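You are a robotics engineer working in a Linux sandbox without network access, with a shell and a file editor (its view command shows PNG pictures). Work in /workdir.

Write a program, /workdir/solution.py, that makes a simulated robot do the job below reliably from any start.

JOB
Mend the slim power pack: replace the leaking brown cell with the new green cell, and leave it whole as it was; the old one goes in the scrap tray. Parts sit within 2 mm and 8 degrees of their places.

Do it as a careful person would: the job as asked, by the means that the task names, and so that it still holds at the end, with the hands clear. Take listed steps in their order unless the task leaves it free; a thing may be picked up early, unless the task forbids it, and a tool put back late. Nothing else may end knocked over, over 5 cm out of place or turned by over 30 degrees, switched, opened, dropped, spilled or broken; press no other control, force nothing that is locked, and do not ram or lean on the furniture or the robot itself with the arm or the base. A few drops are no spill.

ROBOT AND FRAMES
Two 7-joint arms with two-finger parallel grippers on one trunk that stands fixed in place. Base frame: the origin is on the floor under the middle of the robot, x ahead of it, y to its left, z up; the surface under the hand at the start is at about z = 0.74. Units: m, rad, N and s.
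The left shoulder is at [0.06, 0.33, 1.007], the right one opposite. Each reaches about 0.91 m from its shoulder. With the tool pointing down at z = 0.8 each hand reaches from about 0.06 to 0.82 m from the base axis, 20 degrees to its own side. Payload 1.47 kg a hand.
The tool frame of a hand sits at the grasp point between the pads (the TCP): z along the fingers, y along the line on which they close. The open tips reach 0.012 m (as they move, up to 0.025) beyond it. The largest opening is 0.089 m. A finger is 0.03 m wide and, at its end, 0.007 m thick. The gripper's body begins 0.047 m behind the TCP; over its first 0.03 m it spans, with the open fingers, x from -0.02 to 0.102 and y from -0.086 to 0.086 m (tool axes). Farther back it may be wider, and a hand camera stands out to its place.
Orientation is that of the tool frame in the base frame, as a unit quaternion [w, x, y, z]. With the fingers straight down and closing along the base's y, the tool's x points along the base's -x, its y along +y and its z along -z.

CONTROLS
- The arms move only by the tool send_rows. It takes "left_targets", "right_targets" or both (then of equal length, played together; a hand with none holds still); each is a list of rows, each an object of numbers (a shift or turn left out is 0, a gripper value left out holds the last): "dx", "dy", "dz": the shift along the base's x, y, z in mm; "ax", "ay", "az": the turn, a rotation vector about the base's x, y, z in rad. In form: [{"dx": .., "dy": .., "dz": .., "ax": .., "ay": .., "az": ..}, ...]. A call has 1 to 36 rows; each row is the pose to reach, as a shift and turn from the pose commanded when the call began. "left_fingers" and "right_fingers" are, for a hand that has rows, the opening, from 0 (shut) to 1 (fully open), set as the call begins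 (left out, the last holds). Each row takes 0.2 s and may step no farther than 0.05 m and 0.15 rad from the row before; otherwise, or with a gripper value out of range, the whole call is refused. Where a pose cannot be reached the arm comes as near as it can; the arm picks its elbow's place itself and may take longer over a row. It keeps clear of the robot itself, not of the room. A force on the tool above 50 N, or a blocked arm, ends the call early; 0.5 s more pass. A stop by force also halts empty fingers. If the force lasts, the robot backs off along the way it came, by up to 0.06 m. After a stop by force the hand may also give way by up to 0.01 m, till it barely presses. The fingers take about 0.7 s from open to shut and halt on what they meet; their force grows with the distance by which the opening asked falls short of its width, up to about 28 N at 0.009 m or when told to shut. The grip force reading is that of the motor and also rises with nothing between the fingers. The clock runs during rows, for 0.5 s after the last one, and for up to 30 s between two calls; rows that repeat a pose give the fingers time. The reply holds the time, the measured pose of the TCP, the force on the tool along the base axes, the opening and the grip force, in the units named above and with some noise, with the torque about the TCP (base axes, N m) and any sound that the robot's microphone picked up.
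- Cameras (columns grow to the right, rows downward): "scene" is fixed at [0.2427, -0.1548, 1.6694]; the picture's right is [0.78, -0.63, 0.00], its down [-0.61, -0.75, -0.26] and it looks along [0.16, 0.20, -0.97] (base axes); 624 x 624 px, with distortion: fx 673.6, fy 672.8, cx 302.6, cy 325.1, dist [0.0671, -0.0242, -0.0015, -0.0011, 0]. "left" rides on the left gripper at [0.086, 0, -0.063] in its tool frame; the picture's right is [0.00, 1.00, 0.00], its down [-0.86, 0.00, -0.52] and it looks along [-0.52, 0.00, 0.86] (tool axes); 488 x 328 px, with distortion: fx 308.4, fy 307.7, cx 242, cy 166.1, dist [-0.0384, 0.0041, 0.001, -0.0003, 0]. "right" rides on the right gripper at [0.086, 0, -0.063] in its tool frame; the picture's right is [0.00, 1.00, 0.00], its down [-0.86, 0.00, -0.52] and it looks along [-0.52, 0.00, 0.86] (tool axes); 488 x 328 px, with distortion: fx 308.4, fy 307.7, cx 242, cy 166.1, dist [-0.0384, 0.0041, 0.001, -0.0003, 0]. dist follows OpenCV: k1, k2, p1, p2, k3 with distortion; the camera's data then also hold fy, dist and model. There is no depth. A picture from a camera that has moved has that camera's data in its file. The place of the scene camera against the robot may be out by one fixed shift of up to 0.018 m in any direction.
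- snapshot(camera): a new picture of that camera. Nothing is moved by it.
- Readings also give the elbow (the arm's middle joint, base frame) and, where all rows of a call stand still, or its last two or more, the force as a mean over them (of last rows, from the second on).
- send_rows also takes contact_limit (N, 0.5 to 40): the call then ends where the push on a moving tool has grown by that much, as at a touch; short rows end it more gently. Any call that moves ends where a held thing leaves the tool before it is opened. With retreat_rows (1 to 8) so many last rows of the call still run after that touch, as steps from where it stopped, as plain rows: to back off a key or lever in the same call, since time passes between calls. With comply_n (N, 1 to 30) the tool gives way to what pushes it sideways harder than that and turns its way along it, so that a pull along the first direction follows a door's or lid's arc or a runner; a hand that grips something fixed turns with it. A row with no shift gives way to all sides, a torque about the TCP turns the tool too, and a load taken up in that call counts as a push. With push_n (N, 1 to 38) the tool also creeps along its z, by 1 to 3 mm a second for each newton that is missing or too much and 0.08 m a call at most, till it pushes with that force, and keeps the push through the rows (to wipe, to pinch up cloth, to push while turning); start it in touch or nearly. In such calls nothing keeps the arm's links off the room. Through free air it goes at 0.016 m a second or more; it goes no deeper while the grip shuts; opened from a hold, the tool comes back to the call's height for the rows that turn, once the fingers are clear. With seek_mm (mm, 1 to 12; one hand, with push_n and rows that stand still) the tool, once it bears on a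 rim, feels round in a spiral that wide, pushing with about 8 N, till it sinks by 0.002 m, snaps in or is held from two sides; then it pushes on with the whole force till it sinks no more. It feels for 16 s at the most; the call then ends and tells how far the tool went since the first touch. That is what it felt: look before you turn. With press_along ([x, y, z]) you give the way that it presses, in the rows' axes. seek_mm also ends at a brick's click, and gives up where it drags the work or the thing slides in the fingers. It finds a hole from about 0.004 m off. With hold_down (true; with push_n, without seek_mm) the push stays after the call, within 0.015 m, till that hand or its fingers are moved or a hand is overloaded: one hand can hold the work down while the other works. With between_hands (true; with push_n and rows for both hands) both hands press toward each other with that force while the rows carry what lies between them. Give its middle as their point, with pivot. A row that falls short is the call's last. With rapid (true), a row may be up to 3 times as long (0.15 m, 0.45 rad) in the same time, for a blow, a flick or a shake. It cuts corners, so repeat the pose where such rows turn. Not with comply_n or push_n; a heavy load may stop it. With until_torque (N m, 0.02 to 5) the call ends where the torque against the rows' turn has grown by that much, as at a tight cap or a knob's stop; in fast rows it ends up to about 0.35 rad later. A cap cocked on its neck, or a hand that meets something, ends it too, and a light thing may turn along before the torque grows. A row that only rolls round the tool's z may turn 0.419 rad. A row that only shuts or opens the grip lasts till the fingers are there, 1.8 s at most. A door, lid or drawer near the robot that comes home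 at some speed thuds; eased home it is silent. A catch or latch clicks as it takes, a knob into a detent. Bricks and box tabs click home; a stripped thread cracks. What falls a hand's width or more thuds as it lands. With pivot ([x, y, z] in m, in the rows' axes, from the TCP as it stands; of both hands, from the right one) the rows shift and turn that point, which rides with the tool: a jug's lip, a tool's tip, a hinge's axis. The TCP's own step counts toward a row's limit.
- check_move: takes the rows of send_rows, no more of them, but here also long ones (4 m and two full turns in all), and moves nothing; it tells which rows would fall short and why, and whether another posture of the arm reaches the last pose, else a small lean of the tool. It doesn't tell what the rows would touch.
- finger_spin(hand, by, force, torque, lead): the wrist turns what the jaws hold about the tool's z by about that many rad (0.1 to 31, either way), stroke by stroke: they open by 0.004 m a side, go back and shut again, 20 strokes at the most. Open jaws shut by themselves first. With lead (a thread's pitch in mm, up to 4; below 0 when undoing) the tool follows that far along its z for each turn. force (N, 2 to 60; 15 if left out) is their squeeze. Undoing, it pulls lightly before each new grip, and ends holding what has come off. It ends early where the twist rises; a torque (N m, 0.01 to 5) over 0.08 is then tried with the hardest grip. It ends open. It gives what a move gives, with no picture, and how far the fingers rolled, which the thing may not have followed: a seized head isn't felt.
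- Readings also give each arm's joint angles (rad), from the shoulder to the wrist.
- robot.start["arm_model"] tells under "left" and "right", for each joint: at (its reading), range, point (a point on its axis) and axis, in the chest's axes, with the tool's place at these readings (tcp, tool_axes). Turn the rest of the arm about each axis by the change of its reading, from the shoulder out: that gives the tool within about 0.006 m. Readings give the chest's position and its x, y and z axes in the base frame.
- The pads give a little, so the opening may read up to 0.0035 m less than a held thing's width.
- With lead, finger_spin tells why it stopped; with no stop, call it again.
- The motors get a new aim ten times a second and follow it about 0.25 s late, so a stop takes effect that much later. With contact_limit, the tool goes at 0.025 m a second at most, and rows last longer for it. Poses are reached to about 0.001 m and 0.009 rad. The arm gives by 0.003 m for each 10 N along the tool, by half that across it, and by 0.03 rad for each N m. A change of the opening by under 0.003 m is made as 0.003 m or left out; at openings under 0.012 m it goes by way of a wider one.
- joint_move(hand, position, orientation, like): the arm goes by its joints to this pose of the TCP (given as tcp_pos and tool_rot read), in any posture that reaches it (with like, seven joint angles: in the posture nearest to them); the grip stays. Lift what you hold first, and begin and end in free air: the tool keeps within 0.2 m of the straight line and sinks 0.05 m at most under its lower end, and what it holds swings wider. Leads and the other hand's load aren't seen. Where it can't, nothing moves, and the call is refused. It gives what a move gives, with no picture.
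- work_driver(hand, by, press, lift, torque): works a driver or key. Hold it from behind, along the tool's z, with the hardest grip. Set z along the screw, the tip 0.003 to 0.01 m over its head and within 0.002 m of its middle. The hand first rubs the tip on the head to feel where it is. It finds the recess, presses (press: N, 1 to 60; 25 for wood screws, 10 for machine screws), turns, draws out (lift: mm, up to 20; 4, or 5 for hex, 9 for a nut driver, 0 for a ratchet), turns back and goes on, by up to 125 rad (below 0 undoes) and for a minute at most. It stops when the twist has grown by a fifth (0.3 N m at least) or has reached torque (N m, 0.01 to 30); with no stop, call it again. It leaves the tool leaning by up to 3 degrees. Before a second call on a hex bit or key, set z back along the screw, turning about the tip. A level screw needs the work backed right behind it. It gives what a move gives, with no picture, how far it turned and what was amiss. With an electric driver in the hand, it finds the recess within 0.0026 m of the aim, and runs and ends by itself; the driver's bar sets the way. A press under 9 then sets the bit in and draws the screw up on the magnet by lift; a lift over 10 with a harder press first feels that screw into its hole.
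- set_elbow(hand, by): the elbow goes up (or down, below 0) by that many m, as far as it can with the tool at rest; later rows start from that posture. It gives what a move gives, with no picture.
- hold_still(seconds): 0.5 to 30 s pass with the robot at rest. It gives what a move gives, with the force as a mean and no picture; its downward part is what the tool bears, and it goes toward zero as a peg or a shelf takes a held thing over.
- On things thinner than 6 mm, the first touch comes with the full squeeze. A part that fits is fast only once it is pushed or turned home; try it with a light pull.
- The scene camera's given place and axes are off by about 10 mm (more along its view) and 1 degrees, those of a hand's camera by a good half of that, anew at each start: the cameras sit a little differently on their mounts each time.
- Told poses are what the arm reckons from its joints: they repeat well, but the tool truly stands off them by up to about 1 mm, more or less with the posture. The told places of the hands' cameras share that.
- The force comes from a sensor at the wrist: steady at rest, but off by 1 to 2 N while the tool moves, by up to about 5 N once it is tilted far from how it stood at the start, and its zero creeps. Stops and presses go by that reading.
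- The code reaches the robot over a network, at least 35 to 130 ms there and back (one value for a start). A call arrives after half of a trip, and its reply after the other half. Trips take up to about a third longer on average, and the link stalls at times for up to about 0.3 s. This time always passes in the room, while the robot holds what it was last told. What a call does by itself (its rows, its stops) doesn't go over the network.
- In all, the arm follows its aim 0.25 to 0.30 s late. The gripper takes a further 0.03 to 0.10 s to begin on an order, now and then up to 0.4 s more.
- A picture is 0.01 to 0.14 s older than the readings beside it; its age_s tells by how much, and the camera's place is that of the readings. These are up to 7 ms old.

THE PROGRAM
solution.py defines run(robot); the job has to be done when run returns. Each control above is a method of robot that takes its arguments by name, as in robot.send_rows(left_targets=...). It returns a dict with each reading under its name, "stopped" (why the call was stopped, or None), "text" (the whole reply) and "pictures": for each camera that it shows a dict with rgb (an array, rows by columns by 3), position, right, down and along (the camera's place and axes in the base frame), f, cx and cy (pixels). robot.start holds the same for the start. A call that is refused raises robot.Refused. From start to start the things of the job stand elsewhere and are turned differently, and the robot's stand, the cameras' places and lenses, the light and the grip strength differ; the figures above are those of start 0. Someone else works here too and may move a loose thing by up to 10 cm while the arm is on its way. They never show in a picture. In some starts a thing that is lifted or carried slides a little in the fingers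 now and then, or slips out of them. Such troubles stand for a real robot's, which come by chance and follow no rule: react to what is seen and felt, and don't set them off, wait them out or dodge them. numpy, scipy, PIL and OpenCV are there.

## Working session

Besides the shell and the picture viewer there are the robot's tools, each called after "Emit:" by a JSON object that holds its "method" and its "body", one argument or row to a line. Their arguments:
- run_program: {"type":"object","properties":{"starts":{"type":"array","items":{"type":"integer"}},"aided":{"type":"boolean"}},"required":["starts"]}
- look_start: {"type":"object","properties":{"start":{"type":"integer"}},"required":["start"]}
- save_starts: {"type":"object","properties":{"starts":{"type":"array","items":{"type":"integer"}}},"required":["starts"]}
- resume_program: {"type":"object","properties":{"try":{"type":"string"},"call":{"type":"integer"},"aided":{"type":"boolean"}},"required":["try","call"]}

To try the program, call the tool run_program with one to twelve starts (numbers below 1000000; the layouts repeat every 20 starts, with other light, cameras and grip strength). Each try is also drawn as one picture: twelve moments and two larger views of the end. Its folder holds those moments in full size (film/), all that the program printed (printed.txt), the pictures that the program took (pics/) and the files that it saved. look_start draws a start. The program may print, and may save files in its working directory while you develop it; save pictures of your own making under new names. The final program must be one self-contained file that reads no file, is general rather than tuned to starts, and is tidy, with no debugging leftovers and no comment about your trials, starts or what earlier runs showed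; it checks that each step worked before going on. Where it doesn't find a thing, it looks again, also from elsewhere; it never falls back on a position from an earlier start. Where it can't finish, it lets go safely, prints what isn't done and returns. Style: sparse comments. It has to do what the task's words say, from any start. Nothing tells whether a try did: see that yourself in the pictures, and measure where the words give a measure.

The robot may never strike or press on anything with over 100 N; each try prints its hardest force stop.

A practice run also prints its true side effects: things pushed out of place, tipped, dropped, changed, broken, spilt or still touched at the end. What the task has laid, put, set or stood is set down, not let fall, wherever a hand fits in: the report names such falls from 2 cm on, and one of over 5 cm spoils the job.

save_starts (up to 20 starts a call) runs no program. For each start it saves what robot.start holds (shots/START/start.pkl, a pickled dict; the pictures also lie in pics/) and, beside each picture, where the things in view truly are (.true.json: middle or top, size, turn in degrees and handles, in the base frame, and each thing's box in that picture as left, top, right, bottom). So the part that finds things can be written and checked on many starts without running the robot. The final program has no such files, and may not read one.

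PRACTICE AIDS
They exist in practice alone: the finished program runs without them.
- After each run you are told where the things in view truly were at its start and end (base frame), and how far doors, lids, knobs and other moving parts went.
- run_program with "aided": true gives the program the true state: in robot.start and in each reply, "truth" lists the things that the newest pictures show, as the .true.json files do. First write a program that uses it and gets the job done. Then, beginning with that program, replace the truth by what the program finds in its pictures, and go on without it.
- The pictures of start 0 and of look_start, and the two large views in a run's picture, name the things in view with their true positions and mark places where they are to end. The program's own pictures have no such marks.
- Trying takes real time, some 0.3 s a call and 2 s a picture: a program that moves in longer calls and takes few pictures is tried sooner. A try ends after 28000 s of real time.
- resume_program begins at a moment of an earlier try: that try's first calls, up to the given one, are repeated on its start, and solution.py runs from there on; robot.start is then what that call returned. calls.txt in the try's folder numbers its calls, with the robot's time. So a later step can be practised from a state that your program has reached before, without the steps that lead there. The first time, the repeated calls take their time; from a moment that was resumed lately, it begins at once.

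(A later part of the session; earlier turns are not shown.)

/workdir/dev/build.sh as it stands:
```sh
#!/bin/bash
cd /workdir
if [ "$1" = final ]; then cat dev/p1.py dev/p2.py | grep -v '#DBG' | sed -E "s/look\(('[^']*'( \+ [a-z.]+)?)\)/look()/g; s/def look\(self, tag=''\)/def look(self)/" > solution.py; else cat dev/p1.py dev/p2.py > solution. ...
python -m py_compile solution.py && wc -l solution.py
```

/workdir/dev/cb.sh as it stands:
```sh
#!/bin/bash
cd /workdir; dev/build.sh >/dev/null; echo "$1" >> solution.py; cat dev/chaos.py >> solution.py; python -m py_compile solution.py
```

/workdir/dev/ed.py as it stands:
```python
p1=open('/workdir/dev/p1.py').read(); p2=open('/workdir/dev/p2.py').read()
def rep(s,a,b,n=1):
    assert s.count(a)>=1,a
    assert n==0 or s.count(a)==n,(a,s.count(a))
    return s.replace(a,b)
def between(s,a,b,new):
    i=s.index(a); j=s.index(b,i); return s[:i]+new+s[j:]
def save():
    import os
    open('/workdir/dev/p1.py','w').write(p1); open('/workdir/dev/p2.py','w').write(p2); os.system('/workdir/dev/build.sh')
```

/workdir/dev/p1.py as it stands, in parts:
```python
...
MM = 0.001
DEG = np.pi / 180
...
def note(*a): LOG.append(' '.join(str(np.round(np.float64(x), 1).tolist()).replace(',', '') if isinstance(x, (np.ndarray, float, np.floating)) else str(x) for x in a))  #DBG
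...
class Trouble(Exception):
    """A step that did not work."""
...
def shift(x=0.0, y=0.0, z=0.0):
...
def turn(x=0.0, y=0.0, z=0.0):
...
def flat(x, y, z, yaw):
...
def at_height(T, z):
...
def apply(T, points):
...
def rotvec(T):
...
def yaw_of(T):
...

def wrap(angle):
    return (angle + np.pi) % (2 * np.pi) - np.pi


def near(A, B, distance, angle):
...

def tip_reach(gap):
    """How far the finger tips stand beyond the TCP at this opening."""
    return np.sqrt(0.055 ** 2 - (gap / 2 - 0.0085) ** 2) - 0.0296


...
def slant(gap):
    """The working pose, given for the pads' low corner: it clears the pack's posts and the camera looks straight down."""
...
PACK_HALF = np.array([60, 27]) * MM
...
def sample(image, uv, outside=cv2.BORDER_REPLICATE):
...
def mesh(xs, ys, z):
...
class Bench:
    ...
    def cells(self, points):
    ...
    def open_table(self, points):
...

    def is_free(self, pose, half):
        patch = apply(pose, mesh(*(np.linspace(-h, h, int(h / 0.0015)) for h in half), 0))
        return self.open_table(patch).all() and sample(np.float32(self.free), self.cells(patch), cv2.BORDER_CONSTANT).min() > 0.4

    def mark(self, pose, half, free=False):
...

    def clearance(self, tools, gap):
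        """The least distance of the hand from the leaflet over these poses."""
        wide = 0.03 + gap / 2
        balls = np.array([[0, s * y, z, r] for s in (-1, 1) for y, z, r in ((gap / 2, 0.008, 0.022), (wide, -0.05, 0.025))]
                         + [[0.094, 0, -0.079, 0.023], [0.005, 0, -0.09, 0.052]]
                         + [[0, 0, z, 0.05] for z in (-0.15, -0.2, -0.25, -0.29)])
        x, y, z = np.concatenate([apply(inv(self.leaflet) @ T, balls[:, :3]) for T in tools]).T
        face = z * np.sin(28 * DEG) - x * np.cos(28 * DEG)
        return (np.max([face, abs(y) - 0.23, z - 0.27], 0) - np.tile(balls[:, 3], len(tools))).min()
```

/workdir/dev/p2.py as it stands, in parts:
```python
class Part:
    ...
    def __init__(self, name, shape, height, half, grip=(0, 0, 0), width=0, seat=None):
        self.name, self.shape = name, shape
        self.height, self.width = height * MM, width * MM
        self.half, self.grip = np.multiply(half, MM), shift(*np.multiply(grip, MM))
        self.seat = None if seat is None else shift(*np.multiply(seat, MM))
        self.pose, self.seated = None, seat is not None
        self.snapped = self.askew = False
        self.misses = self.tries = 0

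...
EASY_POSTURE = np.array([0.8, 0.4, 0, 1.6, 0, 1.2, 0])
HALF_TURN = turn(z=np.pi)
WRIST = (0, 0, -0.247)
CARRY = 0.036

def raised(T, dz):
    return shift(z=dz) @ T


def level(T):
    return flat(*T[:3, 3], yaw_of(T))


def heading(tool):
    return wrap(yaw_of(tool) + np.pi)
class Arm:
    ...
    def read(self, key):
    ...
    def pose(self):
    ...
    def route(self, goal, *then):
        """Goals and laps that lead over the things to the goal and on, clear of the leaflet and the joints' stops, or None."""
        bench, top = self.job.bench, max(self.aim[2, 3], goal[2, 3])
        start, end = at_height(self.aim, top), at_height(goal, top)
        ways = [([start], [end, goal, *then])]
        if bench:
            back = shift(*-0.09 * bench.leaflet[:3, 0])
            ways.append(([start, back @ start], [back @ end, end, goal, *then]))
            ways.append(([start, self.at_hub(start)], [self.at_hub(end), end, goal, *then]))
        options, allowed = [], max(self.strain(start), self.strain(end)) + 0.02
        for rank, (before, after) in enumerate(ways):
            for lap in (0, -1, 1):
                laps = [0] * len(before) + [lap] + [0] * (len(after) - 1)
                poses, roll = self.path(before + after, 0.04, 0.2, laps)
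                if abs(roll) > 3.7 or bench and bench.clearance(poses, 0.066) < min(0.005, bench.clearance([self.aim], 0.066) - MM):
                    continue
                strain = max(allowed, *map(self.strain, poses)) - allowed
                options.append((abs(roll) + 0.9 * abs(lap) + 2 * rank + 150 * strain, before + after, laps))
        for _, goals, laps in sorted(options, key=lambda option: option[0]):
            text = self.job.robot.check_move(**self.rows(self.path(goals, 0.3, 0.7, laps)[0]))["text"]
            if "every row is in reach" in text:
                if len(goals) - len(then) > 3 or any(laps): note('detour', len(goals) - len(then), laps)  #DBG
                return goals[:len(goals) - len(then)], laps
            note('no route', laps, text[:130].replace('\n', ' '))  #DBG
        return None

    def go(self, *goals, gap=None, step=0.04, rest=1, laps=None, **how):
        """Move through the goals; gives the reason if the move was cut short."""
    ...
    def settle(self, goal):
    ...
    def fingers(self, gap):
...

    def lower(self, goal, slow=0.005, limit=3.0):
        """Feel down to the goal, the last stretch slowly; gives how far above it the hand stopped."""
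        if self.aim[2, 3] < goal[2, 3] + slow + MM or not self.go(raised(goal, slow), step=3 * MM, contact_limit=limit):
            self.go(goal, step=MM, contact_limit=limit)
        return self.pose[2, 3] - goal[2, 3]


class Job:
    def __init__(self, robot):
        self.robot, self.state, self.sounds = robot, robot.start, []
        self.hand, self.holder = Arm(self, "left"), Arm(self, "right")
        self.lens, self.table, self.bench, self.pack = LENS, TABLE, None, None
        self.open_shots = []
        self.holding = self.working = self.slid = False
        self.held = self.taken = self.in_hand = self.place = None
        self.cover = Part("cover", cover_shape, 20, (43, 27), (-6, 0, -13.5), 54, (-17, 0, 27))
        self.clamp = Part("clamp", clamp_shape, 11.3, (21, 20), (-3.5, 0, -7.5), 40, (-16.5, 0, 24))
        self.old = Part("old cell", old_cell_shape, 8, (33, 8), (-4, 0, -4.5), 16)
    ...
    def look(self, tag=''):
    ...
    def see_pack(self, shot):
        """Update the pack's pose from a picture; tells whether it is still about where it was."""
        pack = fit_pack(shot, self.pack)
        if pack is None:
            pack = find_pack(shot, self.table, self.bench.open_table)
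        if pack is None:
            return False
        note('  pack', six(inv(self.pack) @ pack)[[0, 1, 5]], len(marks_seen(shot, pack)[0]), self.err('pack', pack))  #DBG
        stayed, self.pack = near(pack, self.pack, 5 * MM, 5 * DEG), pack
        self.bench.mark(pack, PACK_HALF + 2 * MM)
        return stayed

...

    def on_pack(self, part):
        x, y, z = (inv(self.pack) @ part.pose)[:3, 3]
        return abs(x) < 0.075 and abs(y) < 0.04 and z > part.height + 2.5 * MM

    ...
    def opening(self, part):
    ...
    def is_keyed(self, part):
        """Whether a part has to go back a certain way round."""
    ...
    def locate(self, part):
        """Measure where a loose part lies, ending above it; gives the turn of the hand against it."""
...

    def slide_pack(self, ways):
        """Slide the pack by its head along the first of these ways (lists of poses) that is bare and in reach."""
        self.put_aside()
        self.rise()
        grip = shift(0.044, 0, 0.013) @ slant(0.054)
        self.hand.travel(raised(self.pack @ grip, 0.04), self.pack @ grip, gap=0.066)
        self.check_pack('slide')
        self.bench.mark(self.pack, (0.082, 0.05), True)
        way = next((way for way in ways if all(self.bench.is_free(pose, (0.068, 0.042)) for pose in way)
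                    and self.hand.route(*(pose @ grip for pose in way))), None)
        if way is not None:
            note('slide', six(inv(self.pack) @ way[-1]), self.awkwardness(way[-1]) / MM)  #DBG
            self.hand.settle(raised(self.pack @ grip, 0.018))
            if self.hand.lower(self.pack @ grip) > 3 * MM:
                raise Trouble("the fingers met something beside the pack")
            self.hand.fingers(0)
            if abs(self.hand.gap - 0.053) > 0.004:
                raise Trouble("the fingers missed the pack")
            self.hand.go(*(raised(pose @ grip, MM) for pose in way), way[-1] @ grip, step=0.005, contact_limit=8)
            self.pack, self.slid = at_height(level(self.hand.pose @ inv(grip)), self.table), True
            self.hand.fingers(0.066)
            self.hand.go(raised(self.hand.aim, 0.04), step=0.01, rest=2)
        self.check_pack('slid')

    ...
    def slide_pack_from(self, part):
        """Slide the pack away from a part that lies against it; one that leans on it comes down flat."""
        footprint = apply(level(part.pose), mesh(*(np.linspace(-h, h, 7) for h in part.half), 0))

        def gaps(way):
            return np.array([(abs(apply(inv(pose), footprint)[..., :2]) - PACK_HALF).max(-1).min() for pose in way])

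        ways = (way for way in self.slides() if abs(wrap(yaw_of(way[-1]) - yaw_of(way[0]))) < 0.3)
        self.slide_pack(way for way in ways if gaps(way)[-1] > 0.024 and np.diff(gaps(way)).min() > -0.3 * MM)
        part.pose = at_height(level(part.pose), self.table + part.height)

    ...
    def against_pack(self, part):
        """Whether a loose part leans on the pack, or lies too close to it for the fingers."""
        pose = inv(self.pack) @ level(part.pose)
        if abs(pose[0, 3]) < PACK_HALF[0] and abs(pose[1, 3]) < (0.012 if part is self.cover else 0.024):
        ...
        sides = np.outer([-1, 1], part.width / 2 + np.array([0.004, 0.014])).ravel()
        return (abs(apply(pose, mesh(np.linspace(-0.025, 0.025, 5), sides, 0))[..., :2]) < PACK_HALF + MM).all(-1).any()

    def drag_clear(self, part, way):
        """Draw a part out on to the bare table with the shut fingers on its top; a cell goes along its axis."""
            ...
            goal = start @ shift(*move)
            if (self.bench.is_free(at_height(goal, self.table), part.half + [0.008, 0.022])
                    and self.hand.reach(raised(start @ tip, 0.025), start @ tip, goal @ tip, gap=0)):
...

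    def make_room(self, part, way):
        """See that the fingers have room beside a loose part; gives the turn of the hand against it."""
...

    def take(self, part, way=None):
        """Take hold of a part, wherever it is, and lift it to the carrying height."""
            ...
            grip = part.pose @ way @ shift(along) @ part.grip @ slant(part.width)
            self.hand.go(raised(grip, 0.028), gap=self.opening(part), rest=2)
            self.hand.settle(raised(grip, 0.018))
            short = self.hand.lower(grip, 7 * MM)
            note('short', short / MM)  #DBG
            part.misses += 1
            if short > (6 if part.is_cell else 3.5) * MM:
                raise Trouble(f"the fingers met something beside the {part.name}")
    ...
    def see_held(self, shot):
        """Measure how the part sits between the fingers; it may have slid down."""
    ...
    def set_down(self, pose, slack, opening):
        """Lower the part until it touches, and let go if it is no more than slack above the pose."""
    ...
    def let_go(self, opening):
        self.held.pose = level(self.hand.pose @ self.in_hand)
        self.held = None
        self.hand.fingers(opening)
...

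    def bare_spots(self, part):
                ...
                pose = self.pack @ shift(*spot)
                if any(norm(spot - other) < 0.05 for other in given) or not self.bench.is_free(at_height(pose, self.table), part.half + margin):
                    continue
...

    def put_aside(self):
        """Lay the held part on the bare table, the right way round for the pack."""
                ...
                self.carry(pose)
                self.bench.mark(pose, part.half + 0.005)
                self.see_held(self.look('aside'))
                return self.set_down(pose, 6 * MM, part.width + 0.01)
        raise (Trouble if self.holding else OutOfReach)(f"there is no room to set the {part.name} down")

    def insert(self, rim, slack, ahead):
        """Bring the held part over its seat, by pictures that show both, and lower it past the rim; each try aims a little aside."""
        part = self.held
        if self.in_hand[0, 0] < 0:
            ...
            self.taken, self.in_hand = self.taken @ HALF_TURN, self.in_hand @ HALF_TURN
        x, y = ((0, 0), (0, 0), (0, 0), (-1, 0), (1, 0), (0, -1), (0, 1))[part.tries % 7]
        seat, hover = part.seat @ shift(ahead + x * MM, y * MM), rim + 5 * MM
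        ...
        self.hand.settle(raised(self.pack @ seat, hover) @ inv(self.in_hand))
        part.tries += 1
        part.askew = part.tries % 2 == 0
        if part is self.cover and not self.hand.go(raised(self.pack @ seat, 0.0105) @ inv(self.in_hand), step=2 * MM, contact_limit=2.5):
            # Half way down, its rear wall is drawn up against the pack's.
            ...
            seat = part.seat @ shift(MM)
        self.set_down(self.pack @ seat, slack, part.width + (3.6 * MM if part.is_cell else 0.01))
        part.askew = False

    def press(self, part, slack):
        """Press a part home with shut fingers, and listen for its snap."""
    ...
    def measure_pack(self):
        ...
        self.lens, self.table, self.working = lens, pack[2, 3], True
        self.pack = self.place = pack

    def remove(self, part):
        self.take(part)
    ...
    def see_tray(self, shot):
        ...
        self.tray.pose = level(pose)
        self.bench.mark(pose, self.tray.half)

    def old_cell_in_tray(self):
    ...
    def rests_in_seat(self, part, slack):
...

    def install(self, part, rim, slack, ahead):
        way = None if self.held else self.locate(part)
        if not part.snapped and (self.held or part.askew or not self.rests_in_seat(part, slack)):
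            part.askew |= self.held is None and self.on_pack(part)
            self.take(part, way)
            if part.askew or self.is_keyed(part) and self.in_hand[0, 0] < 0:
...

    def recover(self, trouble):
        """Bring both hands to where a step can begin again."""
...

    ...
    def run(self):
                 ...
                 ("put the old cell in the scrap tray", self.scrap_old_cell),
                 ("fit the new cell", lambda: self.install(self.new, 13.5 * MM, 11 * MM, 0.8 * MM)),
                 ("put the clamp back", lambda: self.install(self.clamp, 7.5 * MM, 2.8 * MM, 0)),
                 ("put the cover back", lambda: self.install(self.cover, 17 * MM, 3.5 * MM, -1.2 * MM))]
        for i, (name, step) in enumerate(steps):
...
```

```bash
cd /workdir; python dev/show.py 037_start29 3 1 0,0,488,328 88 90 96 037_start34/78 037_start34/80 037_start31/27; grep -vE "^  pack|^awk|^detour|^ miss|^ stop|unwinding" runs/037_start31/log.txt | sed -n '/CHAOS drop clamp \[-4/,$p' | sed -E 's/ t [0-9.]+ gap.*//; s/\[\(.*//; s/, / /g' | grep -v "^#" | cut -c1-110 | head -20;  grep -vE "^  pack|^awk|^detour|^ miss|^ stop|unwinding" runs/037_start33/log.txt | sed -n '/put the cover back/,$p' | sed -E 's/ t [0-9.]+ gap.*//; s/\[\(.*//; s/, / /g' | grep -v "^#" | cut -c1-110 | head -36
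```

```text
CHAOS drop clamp [-4.2 3.9 23.2]
TROUBLE the left hand was stopped on its way 
search clamp 62.0 
search clamp 62.0 
search clamp 62.0 
search clamp 62.0 
search clamp 62.0 
search clamp 66.0 err [0.1 -3.7 -13.7 178.5] tilt 54
  pinpoint clamp share 72.2 z 16.0 tilt [52.8 1.0] err [-0.2 4.5 -4.7 161.1] tilt 54
short 11.9
TROUBLE the fingers met something beside the clamp 
  pinpoint clamp share 74.1 z 16.7 tilt [53.7 1.6] err [-0.4 4.7 -3.9 160.2] tilt 55
short 11.8
TROUBLE the fingers met something beside the clamp 
  pinpoint clamp share 76.9 z 17.1 tilt [51.3 1.6] err [-0.2 4.1 -2.5 161.6] tilt 52
short 7.8
TROUBLE the fingers met something beside the clamp 
  pinpoint clamp share 87.3 z 16.5 tilt [33.0 0.0] err [-0.3 2.6 -2.1 172.4] tilt 33
short 3.8
TROUBLE the fingers met something beside the clamp 
== put the cover back
  pinpoint cover share 77.3 z -9.0 tilt [-7.4 -2.7] err [-2.0 1.2 -8.3 0.1] tilt 180
  off seat 160.4 -16.0 21.9
short 6.2
TROUBLE the fingers met something beside the cover 
  pinpoint cover share 87.7 z -10.0 tilt [0.5 -3.2] err [-2.0 0.2 -9.3 0.2] tilt 180
  off seat 161.3 -17.0 20.6
short 3.8
TROUBLE the fingers met something beside the cover 
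  pinpoint cover share 87.3 z -10.3 tilt [-0.8 -3.2] err [-1.9 0.6 -9.5 0.1] tilt 180
  off seat 160.9 -17.3 20.7
short 3.2
grip cover 54.1 [0.9 0.1 4.2] 27.1
  held cover [0.2 0.0 -0.9 0.0 0.5 0.1] 77.6 err [-2.2 0.3 -10.0 -0.8] tilt 180
CHAOS drop cover [1.6 -18.0 29.3]
TROUBLE the left hand was stopped on its way 
  pinpoint cover share 81.5 z 15.2 tilt [3.6 -4.9] err [0.5 -0.8 -9.0 -0.0] tilt 177
  pinpoint cover share 73.2 z 19.6 tilt [-1.7 -5.2] err [-0.4 1.0 -4.6 -0.5] tilt 177
  off seat 14.3 12.6 6.3
  pinpoint cover share 80.0 z 19.9 tilt [0.7 -3.0] err [-2.4 0.8 -4.4 -0.2] tilt 177
  pinpoint cover share 78.2 z 9.1 tilt [1.6 7.4] err [1.5 2.6 -15.1 0.6] tilt 177
short 0.3
grip cover 54.3 [0.5 -0.1 -0.4] 27.8
  held cover [0.8 -0.4 -0.4 -0.0 -0.3 -1.0] 40.8 err [0.9 0.5 -14.9 -1.4] tilt 177
spot [-180.0 -220.0 20.0]
  held cover [0.3 -0.5 -1.1 -0.0 -0.3 0.3] 48.6 err [1.3 0.9 -16.0 0.1] tilt 169
set down cover -2.8
  pinpoint cover share 84.1 z -9.3 tilt [-3.9 -0.2] err [-2.2 0.2 -8.6 -0.8] tilt 180
short 4.0
TROUBLE the fingers met something beside the cover 
  pinpoint cover share 76.9 z -7.9 tilt [-10.2 -2.7] err [-2.3 1.1 -7.1 -0.2] tilt 180
  off seat 273.6 -14.9 10.6
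short 7.4
TROUBLE the fingers met something beside the cover 
  pinpoint cover share 87.3 z -9.1 tilt [-4.4 -0.7] err [-1.6 0.7 -8.4 -0.5] tilt 180
  off seat 274.9 -16.1 4.5
```

View /tmp/m.png

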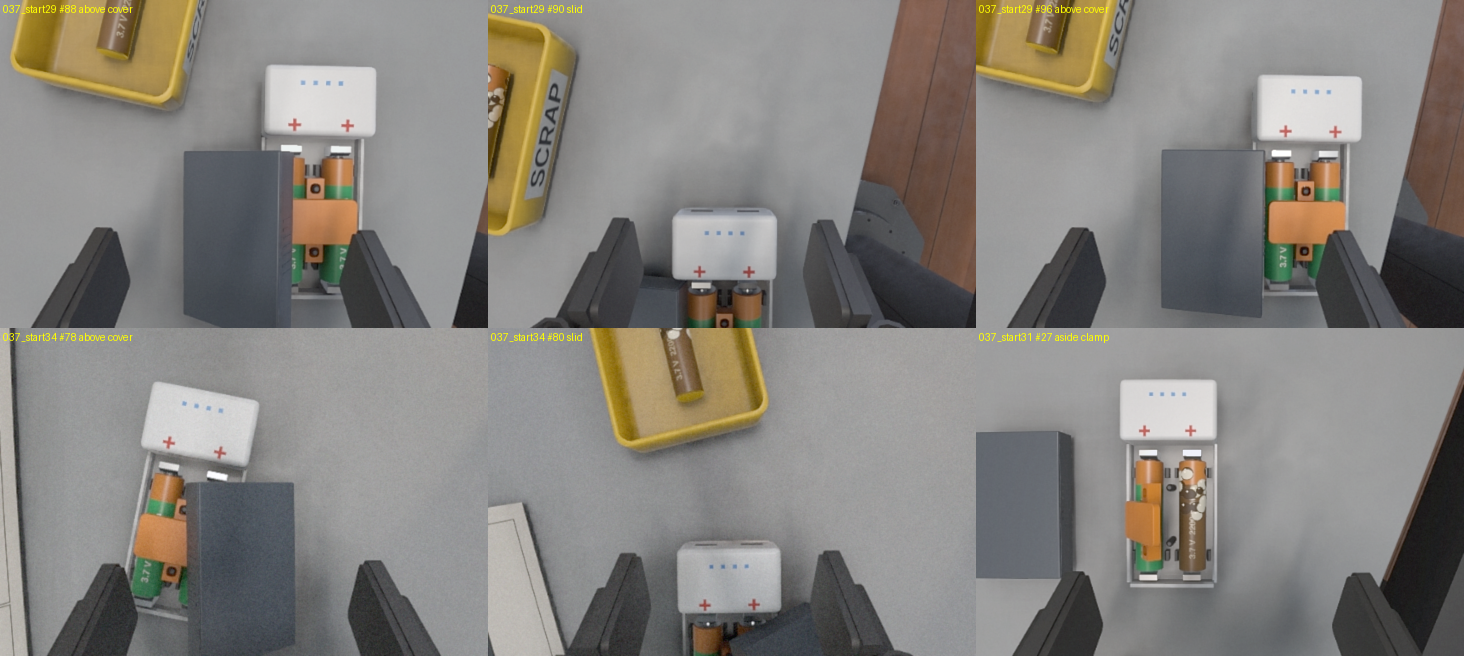

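```bash
cd /workdir; grep -vE "^  pack|^awk|^detour|^ miss|unwinding" runs/037_start33/log.txt | sed -n '/CHAOS drop cover \[4.7/,$p' | sed -E 's/ t [0-9.]+ gap.*//; s/\[\(.*//; s/, / /g' | cut -c1-110 | head -32
```

```text
CHAOS drop cover [4.7 -26.5 29.0]
 stop left the held thing left the tool [-0.2 1.6 2.7]
TROUBLE the left hand was stopped on its way 
#25 aside cover
#26 above cover
search cover 69.8 err [-0.0 1.5 -7.4 0.3] tilt 174
#27 aside cover
#28 above cover
  pinpoint cover share 71.6 z -3.4 tilt [-7.5 1.4] err [-2.3 -0.0 -6.7 -0.2] tilt 174
short 0.4
grip cover 55.6 [0.1 0.4 2.4] 27.9
#29 lifted
  held cover [1.2 0.1 -8.4 -0.0 0.9 0.5] 84.4 err [-1.6 0.4 -15.7 0.2] tilt 174
spot [30.0 -100.0 20.0]
#30 aside
  held cover [0.9 -0.4 -5.4 0.0 -0.3 0.1] 79.2 err [-2.1 0.4 -12.3 -0.9] tilt 172
set down cover -3.0
== take the clamp out
#31 before holder
#32 holder above
holder gap 54.1 [0.1 -0.7 0.6]
#33 over clamp
  fit clamp [0.4 -0.0 -0.5 -0.0 -0.1 -0.2] share 100.0 True err [0.3 0.5 -0.4 -0.3] tilt 0
short 0.1
grip clamp 40.0 [0.2 0.7 -0.5] 27.3
#34 lifted
  held clamp [0.4 0.5 -1.8 0.0 1.5 -1.3] 100.0 err [0.2 1.0 -1.5 -0.4] tilt 1
spot [-20.0 -190.0 11.3]
CHAOS drop clamp [-0.0 -18.7 23.2]
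 stop left the held thing left the tool [0.4 0.4 -0.5]
TROUBLE the left hand was stopped on its way 
#35 aside clamp
```

```bash
cd /workdir; cat > /tmp/e.py <<'E'
exec(open('/workdir/dev/ed.py').read())
p2=rep(p2,"options.append((abs(roll) + 0.9 * abs(lap) + 2 * rank + 150 * strain, before + after, laps))","options.append(((round(abs(roll) + 0.9 * abs(lap), 3), rank + 80 * strain), before + after, laps))")
p2=between(p2,"    def lower(self, goal","\n\nclass Job",'''    def lower(self, goal, slow=0.005, limit=3.0, up=UP):
        """Feel down to the goal, the last stretch slowly; gives how far above it the hand stopped."""
        if (self.aim - goal)[:3, 3] @ up < slow + MM or not self.go(raised(goal, slow, up), step=3 * MM, contact_limit=limit):
            self.go(goal, step=MM, contact_limit=limit)
        return (self.pose - goal)[:3, 3] @ up
''')
p2=rep(p2,'''def raised(T, dz):
    return shift(z=dz) @ T''','''def raised(T, by, up=UP):
    return shift(*by * up) @ T''')
p2=rep(p2,"HALF_TURN = turn(z=np.pi)\n","UP = np.array([0, 0, 1.0])\nHALF_TURN = turn(z=np.pi)\n")
p2=between(p2,"    def make_room(self","    def take(self",'''    def lies_flat(self, part):
        return near(part.pose, at_height(level(part.pose), self.table + part.height), 2.5 * MM, 5 * DEG)

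    def make_room(self, part, way):
        """See that the fingers have room beside a loose part; gives the turn of the hand against it."""
        low = part.pose[2, 3] < self.table + part.height + 2.5 * MM
        if part.misses % 3 == 2 and self.lies_flat(part) and part is not self.clamp:
            self.drag_clear(part, way)
        elif (low or part.misses % 3 == 2) and self.against_pack(part):
            self.slide_pack_from(part)
        else:
            return way
        return self.locate(part)

''')
p2=between(p2,"            self.hand.go(raised(grip, 0.028)","            note('short'",'''            up = part.pose[:3, 2]
            self.hand.go(raised(grip, 0.028, up), gap=self.opening(part), rest=2)
            self.hand.settle(raised(grip, 0.018, up))
            short = self.hand.lower(grip, 7 * MM, up=up)
''')
p2=rep(p2,"            if short > (6 if part.is_cell else 3.5) * MM:","            if short > (4.5 if part is self.clamp else 6.5) * MM:")
p2=rep(p2,"            self.hand.fingers(0)\n            note('grip'","            part.askew = not part.seated and (short > 3.5 * MM or not self.lies_flat(part))\n            self.hand.fingers(0)\n            note('grip'")
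p2=rep(p2,"            part.askew |= self.held is None and self.on_pack(part)\n","")
p2=rep(p2,"                self.put_aside()\n                part.askew = False\n","                self.put_aside()\n")
p2=rep(p2,"part.width + (3.6 * MM if part.is_cell else 0.01))\n        part.askew = False\n","part.width + (3.6 * MM if part.is_cell else 0.01))\n")
p2=rep(p2,"        self.held.pose = level(self.hand.pose @ self.in_hand)\n","        self.held.pose, self.held.askew = level(self.hand.pose @ self.in_hand), False\n")
save()
E
python /tmp/e.py; sed -n '/def take(self/,/def hover_over/p' dev/p2.py; dev/cb.sh "SEED=0;PROB=0.8;DIST=[0,8,15,22,30,40];WHO=['cover','clamp','old cell','new cell']"
```

```text
1381 solution.py
    def take(self, part, way=None):
        """Take hold of a part, wherever it is, and lift it to the carrying height."""
        if self.held is not part:
            if part.seated:
                way = np.eye(4)
                self.hover_over_seat(part, part.seat)
            else:
                way = self.make_room(part, self.locate(part) if way is None else way)
                sideways, upward, angle = self.off_seat(part)
                if part is not self.clamp and sideways < 3.5 * MM and upward < 8 * MM and angle < 8 * DEG:
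                    way = np.eye(4)
                    self.hover_over_seat(part, inv(self.pack) @ part.pose)
            along = (0, 0.008, -0.008)[part.misses % 3] if part.is_cell and not self.holding else 0
            grip = part.pose @ way @ shift(along) @ part.grip @ slant(part.width)
            up = part.pose[:3, 2]
            self.hand.go(raised(grip, 0.028, up), gap=self.opening(part), rest=2)
            self.hand.settle(raised(grip, 0.018, up))
            short = self.hand.lower(grip, 7 * MM, up=up)
            note('short', short / MM)  #DBG
            part.misses += 1
            if short > (4.5 if part is self.clamp else 6.5) * MM:
                raise Trouble(f"the fingers met something beside the {part.name}")
            part.askew = not part.seated and (short > 3.5 * MM or not self.lies_flat(part))
            self.hand.fingers(0)
            note('grip', part.name, self.hand.gap / MM, np.array(self.hand.read('ft_force')), self.hand.read('grasp_force'))  #DBG
            part.seated = False
            if abs(self.hand.gap + 0.5 * MM - part.width) > 3 * MM:
                raise Trouble(f"the fingers missed the {part.name}")
            self.held, part.misses = part, 0
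            self.taken = self.in_hand = inv(self.hand.pose) @ part.pose
            self.hand.go(raised(self.hand.aim, 0.012), step=1.5 * MM)
        self.feel_held()
        self.hand.go(raised(self.hand.aim, max(0, self.carry_height() - part.pose[2, 3])), step=0.01, rest=2)
        self.see_held(self.look('lifted'))

    def hover_over_seat(self, part, place):
```

```bash
cd /workdir; cat > /tmp/e.py <<'E'
exec(open('/workdir/dev/ed.py').read())
p2=between(p2,"            grip = part.pose @ way @ shift(along)","            note('short'",'''            tilt = rotvec(inv(level(part.pose)) @ part.pose)
            pose = level(part.pose) @ turn(*tilt * min(1, 32 * DEG / (norm(tilt) + 1e-9)))
            grip, up = pose @ way @ shift(along) @ part.grip @ slant(part.width), pose[:3, 2]
            short = 0.028
            if not self.hand.go(raised(grip, 0.028, up), gap=self.opening(part), rest=2, contact_limit=8):
                self.hand.settle(raised(grip, 0.018, up))
                short = self.hand.lower(grip, 7 * MM, up=up)
''')
save()
E
python /tmp/e.py; dev/cb.sh "SEED=0;PROB=0.8;DIST=[0,8,15,22,30,40];WHO=['cover','clamp','old cell','new cell']"
```

```text
1383 solution.py
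```

Emit:
{"method": "run_program", "body": {
  "starts": [29,31,34,35],
  "aided": true
}}

```text
start 29: the program ran to its end; ended at 497 s after 370 calls; force stops 0; side effects: none; picture: runs/038_start29/film.png
truly, at the start (base frame, m): slim power pack middle [0.443, -0.051, 0.753], turned -65.0 degrees; green cell middle [0.621, 0.073, 0.748], turned -53.0 degrees; cell cover middle [0.435, -0.036, 0.757], turned -65.0 degrees; w scrap top [0.525, -0.19, 0.744], turned -90.0 degrees; cell rest middle [0.525, 0.25, 0.75], turned -90.0 degrees; scrap tray middle [0.525, -0.19, 0.755], turned -90.0 degrees; ink refill middle [0.505, -0.5, 0.797], turned -90.0 degrees; refill board middle [0.505, -0.53, 0.757], turned -90.0 degrees; refill spring middle [0.505, -0.56, 0.754], turned -90.0 degrees
truly, at the end (base frame, m): slim power pack middle [0.449, -0.056, 0.753], turned -64.0 degrees; cell cover middle [0.441, -0.04, 0.757], turned -64.0 degrees; leaking brown cell middle [0.528, -0.19, 0.752], turned -92.0 degrees; w scrap top [0.525, -0.19, 0.744], turned -90.0 degrees; scrap tray middle [0.525, -0.19, 0.755], turned -90.0 degrees; cell rest middle [0.525, 0.25, 0.75], turned -90.0 degrees; ink refill middle [0.505, -0.5, 0.797], turned -90.0 degrees; leaflet middle [0.808, -0.05, 0.873], turned -85.0 degrees; refill board middle [0.505, -0.53, 0.757], turned -90.0 degrees
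CHAOS drop clamp [-12.7 1.3 23.2]
the left hand was stopped on its way  111.8
CHAOS drop clamp [-3.0 0.2 23.2]
the left hand was stopped on its way  296.2
CHAOS drop cover [-1.5 17.3 29.0]
the left hand was stopped on its way  390.5
The pack is mended and the old cell is in the scrap tray.

start 31: the program ran to its end; ended at 531 s after 393 calls; force stops 0; side effects: none; picture: runs/038_start31/film.png
truly, at the start (base frame, m): slim power pack middle [0.393, -0.096, 0.753], turned -82.0 degrees; green cell middle [0.332, 0.031, 0.748], turned -84.0 degrees; cell cover middle [0.391, -0.079, 0.757], turned -82.0 degrees; w scrap top [0.529, 0.182, 0.744], turned -74.0 degrees; scrap tray middle [0.529, 0.182, 0.755], turned -74.0 degrees; leaflet middle [0.703, 0.145, 0.873], turned -91.0 degrees; cell rest middle [0.425, 0.3, 0.75], turned -90.0 degrees; ink refill middle [0.405, -0.45, 0.797], turned -90.0 degrees; refill board middle [0.405, -0.48, 0.757], turned -90.0 degrees
truly, at the end (base frame, m): slim power pack middle [0.393, -0.101, 0.753], turned -83.0 degrees; cell cover middle [0.391, -0.084, 0.757], turned -83.0 degrees; leaking brown cell middle [0.532, 0.184, 0.752], turned -73.0 degrees; w scrap top [0.529, 0.182, 0.744], turned -74.0 degrees; ink refill middle [0.405, -0.45, 0.797], turned -90.0 degrees; scrap tray middle [0.529, 0.182, 0.755], turned -74.0 degrees; refill board middle [0.405, -0.48, 0.757], turned -90.0 degrees; leaflet middle [0.703, 0.145, 0.873], turned -91.0 degrees; cell rest middle [0.425, 0.3, 0.75], turned -90.0 degrees
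CHAOS drop cover [-0.4 19.9 29.0]
the left hand was stopped on its way  86.9
CHAOS drop clamp [-5.7 0.9 23.2]
the left hand was stopped on its way  171.1
CHAOS drop old cell [-0.1 -0.2 20.7]
the old cell slipped out of the fingers  253.0
CHAOS drop clamp [-11.0 2.0 23.3]
the left hand was stopped on its way  405.5
CHAOS drop cover [-1.3 2.6 29.0]
the left hand was stopped on its way  508.3
The pack is mended and the old cell is in the scrap tray.

start 34: the program ran to its end; ended at 575 s after 428 calls; force stops 0; side effects: none; picture: runs/038_start34/film.png
truly, at the start (base frame, m): slim power pack middle [0.427, -0.109, 0.753], turned -100.0 degrees; green cell middle [0.359, 0.095, 0.748], turned 123.0 degrees; cell cover middle [0.43, -0.092, 0.757], turned -100.0 degrees; w scrap top [0.425, -0.29, 0.744], turned -90.0 degrees; leaflet middle [0.627, -0.012, 0.873], turned -89.0 degrees; scrap tray middle [0.425, -0.29, 0.755], turned -90.0 degrees; cell rest middle [0.425, 0.15, 0.75], turned -90.0 degrees; ink refill middle [0.405, -0.6, 0.797], turned -90.0 degrees
truly, at the end (base frame, m): slim power pack middle [0.469, -0.013, 0.753], turned -85.0 degrees; cell cover middle [0.467, 0.004, 0.757], turned -85.0 degrees; leaking brown cell middle [0.425, -0.29, 0.752], turned -92.0 degrees; w scrap top [0.425, -0.29, 0.744], turned -90.0 degrees; leaflet middle [0.627, -0.012, 0.873], turned -89.0 degrees; cell rest middle [0.425, 0.15, 0.75], turned -90.0 degrees; scrap tray middle [0.425, -0.29, 0.755], turned -90.0 degrees
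CHAOS drop cover [-1.1 -37.3 29.0]
the left hand was stopped on its way  81.6
CHAOS drop old cell [0.2 0.1 13.8]
the old cell slipped out of the fingers  183.9
CHAOS drop clamp [-25.1 -20.7 23.2]
the left hand was stopped on its way  339.5
the fingers met something beside the clamp 383.6
CHAOS drop cover [3.3 -10.4 29.0]
the left hand was stopped on its way  472.9
The pack is mended and the old cell is in the scrap tray.

start 35: the program ran to its end; ended at 694 s after 503 calls; force stops 0; side effects: none; picture: runs/038_start35/film.png
truly, at the start (base frame, m): slim power pack middle [0.549, 0.057, 0.753], turned -140.0 degrees; green cell middle [0.493, 0.342, 0.748], turned -23.0 degrees; cell cover middle [0.562, 0.068, 0.757], turned -140.0 degrees; w scrap top [0.525, -0.19, 0.744], turned -90.0 degrees; scrap tray middle [0.525, -0.19, 0.755], turned -90.0 degrees; cell rest middle [0.525, 0.25, 0.75], turned -90.0 degrees; leaflet middle [0.749, 0.053, 0.873], turned -87.0 degrees; black charging insert middle [0.475, 0.505, 0.756], turned -107.0 degrees; brass thumb nut middle [0.585, 0.518, 0.755], turned 90.0 degrees
truly, at the end (base frame, m): slim power pack middle [0.497, -0.042, 0.753], turned -134.0 degrees; cell clamp middle [0.543, -0.064, 0.746], turned -134.0 degrees; cell cover middle [0.509, -0.03, 0.757], turned -134.0 degrees; leaking brown cell middle [0.525, -0.19, 0.752], turned 90.0 degrees; w scrap top [0.525, -0.19, 0.744], turned -90.0 degrees; scrap tray middle [0.525, -0.19, 0.755], turned -90.0 degrees; leaflet middle [0.749, 0.053, 0.873], turned -87.0 degrees; cell rest middle [0.525, 0.25, 0.75], turned -90.0 degrees; refill board middle [0.505, -0.53, 0.757], turned -90.0 degrees
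CHAOS drop cover [2.7 -19.0 29.0]
the left hand was stopped on its way  85.0
CHAOS drop clamp [1.4 -19.0 23.2]
the left hand was stopped on its way  174.3
the fingers missed the clamp  202.2
the fingers met something beside the clamp 255.3
CHAOS drop old cell [17.1 20.5 32.0]
the left hand was stopped on its way  337.6
CHAOS drop new cell [1.0 -0.1 31.2]
the new cell slipped out of the fingers  412.6
the fingers met something beside the clamp 486.3
CHAOS drop cover [-8.4 -16.6 29.0]
the left hand was stopped on its way  580.1
the cover came down on something  651.2
The pack is mended and the old cell is in the scrap tray.
```

```bash
cd /workdir; grep -vE "^  pack|^awk|^detour|^ miss|unwinding|^#|^ stop" runs/038_start35/log.txt | sed -n '/put the clamp back/,$p' | sed -E "s/\(' pack'[^)]*\)//; s/\(' cell'[^)]*\)//g; s/, / /g" | cut -c1-170 | head -64
```

```text
== put the clamp back
  pinpoint clamp share 78.8 z -6.6 tilt [-1.0 -0.5] err [-0.0 1.1 -7.6 0.1] tilt 180
  off seat 84.5 -19.3 1.9
short 3.5
grip clamp 40.0 [0.8 0.9 3.1] 27.7
  held clamp [0.1 -0.0 -2.0 -0.0 0.7 -0.0] 70.8 err [-0.6 0.5 -9.2 0.0] tilt 180
spot [80.0 -90.0 11.3]
  held clamp [0.4 -0.1 -1.3 0.0 0.4 -0.1] 67.9 err [-0.2 -0.0 -8.6 0.6] tilt 179
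set down clamp -3.2
  pinpoint clamp share 78.8 z -7.3 tilt [-1.3 -3.7] err [-0.2 0.2 -8.2 0.1] tilt 180
short 4.7
TROUBLE the fingers met something beside the clamp [ ('clamp' [0.381 -0.036 0.746] -135.0 180)  ('cover' [0.458 0.109 0.75] -141.0 0)]
  pinpoint clamp share 78.3 z -6.8 tilt [-0.4 -4.4] err [0.0 -0.3 -7.7 -0.2] tilt 180
  off seat 130.5 -19.5 4.5
short 4.5
grip clamp 40.0 [0.4 1.1 2.6] 27.9
  held clamp [1.1 -0.1 0.5 0.0 0.5 0.0] 62.3 err [0.2 0.0 -6.6 -0.1] tilt 180
spot [110.0 -10.0 11.3]
  held clamp [0.9 -0.1 0.1 0.0 0.6 0.1] 63.2 err [-0.3 -0.1 -7.2 -0.2] tilt 176
set down clamp -2.9
  pinpoint clamp share 78.8 z -7.2 tilt [-0.7 -2.4] err [-0.6 0.4 -8.1 -0.3] tilt 180
short 4.3
grip clamp 40.0 [0.7 1.3 2.6] 27.7
  held clamp [0.5 -0.3 -0.6 -0.0 0.5 -0.2] 77.4 err [-0.2 0.0 -8.5 0.4] tilt 180
  held clamp [0.1 -0.1 -1.8 -0.0 0.6 -0.2] 74.5 err [-0.8 0.8 -10.0 0.5] tilt 178
  held clamp [0.5 -0.2 -0.9 -0.0 0.8 -0.2] 75.5 err [-0.3 0.4 -9.4 0.5] tilt 178
set down clamp -0.1
  pinpoint clamp share 79.7 z 13.5 tilt [-0.6 -0.6] err [-0.1 0.1 -7.4 0.1] tilt 180
  off seat 0.3 0.8 0.9
== put the cover back
  pinpoint cover share 97.7 z 0.2 tilt [0.9 -0.7] err [0.0 -0.1 -0.3 -0.1] tilt 0
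  off seat 147.4 -6.9 6.8
short -0.1
grip cover 54.0 [0.5 0.6 -0.3] 27.2
  held cover [-0.0 0.2 -0.6 0.0 -0.1 0.4] 64.4 err [-0.7 0.3 -1.0 0.3] tilt 0
CHAOS drop cover [-8.4 -16.6 29.0]
TROUBLE the left hand was stopped on its way [ ('clamp' [0.511 -0.029 0.766] -134.0 180)  ('cover' [0.457 0.109 0.786] -141.0 0)]
search cover 79.6 err [-0.0 -0.6 -11.4 0.1] tilt 25
  pinpoint cover share 86.8 z 6.8 tilt [27.8 1.2] err [0.1 -4.7 -2.7 -0.1] tilt 25
  off seat 41.3 -0.2 29.2
short 2.3
grip cover 54.4 [1.0 0.7 0.3] 27.4
  held cover [-0.4 0.7 0.8 0.0 -0.4 0.4] 67.1 err [0.1 -4.5 -1.5 0.1] tilt 25
spot [-90.0 -230.0 20.0]
  held cover [-0.3 0.7 0.7 0.0 -0.4 0.4] 75.3 err [0.0 0.5 -0.3 -0.3] tilt 2
set down cover 1.0
  pinpoint cover share 93.6 z 0.0 tilt [0.8 -0.9] err [0.2 0.4 -0.5 0.2] tilt 0
short 0.3
grip cover 54.0 [0.5 0.6 -0.4] 27.7
  held cover [-0.1 0.3 0.4 0.0 0.0 -0.0] 74.0 err [-0.8 0.3 -1.2 0.3] tilt 0
  held cover [-0.1 0.3 0.4 0.0 -0.1 -0.0] 43.8 err [0.4 0.0 -0.7 -0.5] tilt 0
  held cover [-0.1 0.3 0.4 0.0 -0.1 -0.0] 46.6 err [0.3 -0.0 -1.1 -0.5] tilt 0
set down cover 9.1
  held cover [-0.1 0.3 0.4 0.0 0.0 -0.0] 42.5 err [1.0 0.3 -1.4 -0.1] tilt 0
TROUBLE the cover came down on something [  ('cover' [0.51 -0.029 0.767] -134.0 0) ]
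  held cover [-0.1 0.3 0.5 0.0 0.0 -0.0] 63.0 err [-0.0 0.8 -0.6 0.0] tilt 0
  held cover [-0.1 0.3 0.4 0.0 -0.0 0.0] 45.2 err [-0.2 0.3 -0.7 -0.2] tilt 0
  held cover [-0.1 0.3 0.4 0.0 0.0 -0.1] 54.8 err [-0.0 -0.3 -0.7 -0.2] tilt 0
set down cover 0.6
  pinpoint cover share 92.3 z 9.2 tilt [0.2 0.7] err [1.1 0.7 0.6 0.6] tilt 0
  off seat 0.7 2.2 0.7
touch 1.3
   heard: snap
pressed [0.1 -3.0 -0.2 0.8 -0.2 0.2] ['heard: snap']
```

```bash
cd /workdir; cat > /tmp/e.py <<'E'
exec(open('/workdir/dev/ed.py').read())
p1=between(p1,"    def is_free(self, pose, half):","    def clearance(",'''    def is_free(self, points):
        return self.open_table(points).all() and sample(np.float32(self.free), self.cells(points), cv2.BORDER_CONSTANT).min() > 0.4

''')
p1=rep(p1,"def tip_reach(gap):",'''def within(points, pose, half):
    """Which points lie over a rectangle of these half sides."""
    return (abs(apply(inv(level(pose)), points)[..., :2]) < half).all(-1)


def tip_reach(gap):''')
p2=rep(p2,'''def level(T):
    return flat(*T[:3, 3], yaw_of(T))


''','')
p1=rep(p1,"def wrap(angle):",'''def level(T):
    return flat(*T[:3, 3], yaw_of(T))


def wrap(angle):''')
p2=rep(p2,"        self.bench.mark(pack, PACK_HALF + 2 * MM)\n","")
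p2=rep(p2,"        self.bench.mark(self.pack, (0.082, 0.05), True)\n","")
p2=rep(p2,"                self.bench.mark(pose, part.half + 0.005)\n","")
p2=rep(p2,"        self.bench.mark(pose, self.tray.half)\n","")
p2=rep(p2,"        self.pack = self.place = pack\n","        self.pack = self.place = pack\n        self.bench.free |= within(self.bench.grid, pack, PACK_HALF + 0.022)\n")
p2=rep(p2,"    def slide_pack(self, ways):","    def slide_pack(self, ways, *ignored):")
p2=rep(p2,"all(self.bench.is_free(pose, (0.068, 0.042)) for pose in way)","all(self.is_bare(pose, PACK_HALF + [0.008, 0.015], 'pack', *ignored) for pose in way)")
p2=rep(p2,"and np.diff(gaps(way)).min() > -0.3 * MM)","and np.diff(gaps(way)).min() > -0.3 * MM), part)")
p2=rep(p2,"self.slide_pack(way for way in ways if gaps","self.slide_pack((way for way in ways if gaps")
p2=rep(p2,"self.bench.is_free(at_height(goal, self.table), part.half + [0.008, 0.022])","self.is_bare(goal, part.half + [0.008, 0.022], part)")
p2=rep(p2,"not self.bench.is_free(at_height(pose, self.table), part.half + margin)","not self.is_bare(pose, part.half + margin, part)")
p2=rep(p2,"        return (abs(apply(pose, mesh(np.linspace(-0.025, 0.025, 5), sides, 0))[..., :2]) < PACK_HALF + MM).all(-1).any()","        return within(apply(part.pose, mesh(np.linspace(-0.025, 0.025, 5), sides, 0)), self.pack, PACK_HALF + MM).any()")
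p2=rep(p2,"    def on_pack(self, part):",'''    def is_bare(self, pose, half, *ignored):
        """Whether a rectangle of the table is clear of all but the ignored things."""
        patch = apply(pose, mesh(*(np.linspace(-h, h, int(h / 0.0015)) for h in half), 0))
        things = [(part.pose, part.half) for part in (self.cover, self.clamp, self.old, self.new, self.tray)
                  if part.pose is not None and not part.seated and part not in ignored]
        if "pack" not in ignored:
            things.append((self.pack, PACK_HALF))
        return self.bench.is_free(patch) and not any(within(patch, T, size + 4 * MM).any() for T, size in things)

    def on_pack(self, part):''')
p2=rep(p2,"'pack', *ignored",'"pack", *ignored')
p2=rep(p2,'''                self.see_held(self.look('aside'))
                return self.set_down(pose, 6 * MM, part.width + 0.01)
''','''                self.see_held(self.look('aside'))
                try:
                    return self.set_down(pose, 6 * MM, part.width + 0.01)
                except Trouble:
                    self.bench.free &= ~within(self.bench.grid, pose, part.half)
                    raise
''')
# install
p2=rep(p2,"self.snapped = self.askew = False","self.snapped = False")
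p2=rep(p2,"            part.askew = not part.seated and (short > 3.5 * MM or not self.lies_flat(part))\n","")
p2=rep(p2,"            self.held, part.misses = part, 0\n","            self.held, part.misses, part.snapped = part, 0, False\n")
p2=rep(p2,"        self.held.pose, self.held.askew = level(self.hand.pose @ self.in_hand), False\n","        self.held.pose = level(self.hand.pose @ self.in_hand)\n")
p2=rep(p2,"        part.tries += 1\n        part.askew = part.tries % 2 == 0\n","        part.tries += 1\n")
p2=rep(p2,"x, y = ((0, 0), (0, 0), (0, 0), (-1, 0), (1, 0), (0, -1), (0, 1))[part.tries % 7]","x, y = ((0, 0), (0, 0), (-1, 0), (1, 0), (0, -1), (0, 1))[part.tries % 6]")
p2=between(p2,"    def install(self","    def recover(self",'''    def is_home(self, part):
        return self.rests_in_seat(part, 2.8 * MM) and (part.snapped or part is self.clamp)

    def install(self, part):
        rim, slack, ahead = np.multiply({self.new: (13.5, 11, 0.8), self.clamp: (7.5, 2.8, 0), self.cover: (17, 3.5, -1.2)}[part], MM)
        self.put_aside()
        way = self.locate(part)
        if self.is_home(part):
            return
        if part.begun:
            # After a mishap, start afresh from the flat table, with what lies beneath checked.
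            if not self.lies_flat(part):
                self.take(part, way)
                self.put_aside()
            if part is self.cover:
                self.install(self.clamp)
            way = self.locate(part)
        part.begun = True
        if part.pose[2, 3] < self.table + part.height - 5 * MM:
            raise Trouble(f"the {part.name} lies upside down")
        self.take(part, way)
        if self.is_keyed(part) and self.in_hand[0, 0] < 0:
            self.put_aside()
            self.take(part)
        self.insert(rim, slack, ahead)
        self.locate(part)
        if part is not self.clamp and self.rests_in_seat(part, slack):
            self.press(part, slack)
            part.pose = self.pack @ part.seat
            self.locate(part)
        if not self.is_home(part):
            raise Trouble(f"the {part.name} did not go home")

''')
p2=rep(p2,"        self.snapped = False\n        self.misses","        self.begun = self.snapped = False\n        self.misses")
p2=rep(p2,"self.install(self.new, 13.5 * MM, 11 * MM, 0.8 * MM)","self.install(self.new)")
p2=rep(p2,"self.install(self.clamp, 7.5 * MM, 2.8 * MM, 0)","self.install(self.clamp)")
p2=rep(p2,"self.install(self.cover, 17 * MM, 3.5 * MM, -1.2 * MM)","self.install(self.cover)")
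save()
E
python /tmp/e.py; grep -n "askew\|bench.mark\|is_free" dev/p2.py; sed -n '/def slide_pack(/,/def against_pack/p' dev/p2.py
```

```text
1403 solution.py
319:        return self.bench.is_free(patch) and not any(within(patch, T, size + 4 * MM).any() for T, size in things)
    def slide_pack(self, ways, *ignored):
        """Slide the pack by its head along the first of these ways (lists of poses) that is bare and in reach."""
        self.put_aside()
        self.rise()
        grip = shift(0.044, 0, 0.013) @ slant(0.054)
        self.hand.travel(raised(self.pack @ grip, 0.04), self.pack @ grip, gap=0.066)
        self.check_pack('slide')
        way = next((way for way in ways if all(self.is_bare(pose, PACK_HALF + [0.008, 0.015], "pack", *ignored) for pose in way)
                    and self.hand.route(*(pose @ grip for pose in way))), None)
        if way is not None:
            note('slide', six(inv(self.pack) @ way[-1]), self.awkwardness(way[-1]) / MM)  #DBG
            self.hand.settle(raised(self.pack @ grip, 0.018))
            if self.hand.lower(self.pack @ grip) > 3 * MM:
                raise Trouble("the fingers met something beside the pack")
            self.hand.fingers(0)
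            if abs(self.hand.gap - 0.053) > 0.004:
                raise Trouble("the fingers missed the pack")
            self.hand.go(*(raised(pose @ grip, MM) for pose in way), way[-1] @ grip, step=0.005, contact_limit=8)
            self.pack, self.slid = at_height(level(self.hand.pose @ inv(grip)), self.table), True
            self.hand.fingers(0.066)
            self.hand.go(raised(self.hand.aim, 0.04), step=0.01, rest=2)
        self.check_pack('slid')

    def straight_way(self, move):
        return [shift(*move[:2] * share) @ self.pack @ turn(z=move[2] * share) for share in np.linspace(0, 1, 7)]

    def slides(self):
        """Ways for the pack to go, short ones that end within easy reach first."""
        moves = np.mgrid[-0.12:0.13:0.02, -0.12:0.13:0.02, -0.75:0.8:0.25].reshape(3, -1).T
        ways = [self.straight_way(move) for move in moves]
        costs = [self.awkwardness(way[-1]) for way in ways] + 0.2 * norm(moves * [1, 1, 0.08], axis=1)
        return [ways[i] for i in np.argsort(costs)]

    def bring_pack_in_reach(self, strict=False):
        now = self.awkwardness(self.pack)
        note('awkward', now / MM)  #DBG
        if now > (0.015 if strict else 0.056):
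            self.slide_pack(way for way in self.slides() if self.awkwardness(way[-1]) < 0.7 * now)

    def slide_pack_from(self, part):
        """Slide the pack away from a part that lies against it; one that leans on it comes down flat."""
        footprint = apply(level(part.pose), mesh(*(np.linspace(-h, h, 7) for h in part.half), 0))

        def gaps(way):
            return np.array([(abs(apply(inv(pose), footprint)[..., :2]) - PACK_HALF).max(-1).min() for pose in way])

        ways = (way for way in self.slides() if abs(wrap(yaw_of(way[-1]) - yaw_of(way[0]))) < 0.3)
        self.slide_pack((way for way in ways if gaps(way)[-1] > 0.024 and np.diff(gaps(way)).min() > -0.3 * MM), part)
        part.pose = at_height(level(part.pose), self.table + part.height)

    def return_pack(self):
        if self.slid and not near(self.pack, self.place, 0.025, 15 * DEG):
            move = np.r_[(self.place - self.pack)[:2, 3], wrap(yaw_of(self.place) - yaw_of(self.pack))]
            self.slide_pack(self.straight_way(move * share) for share in (1, 0.85, 0.7))

    def against_pack(self, part):
```

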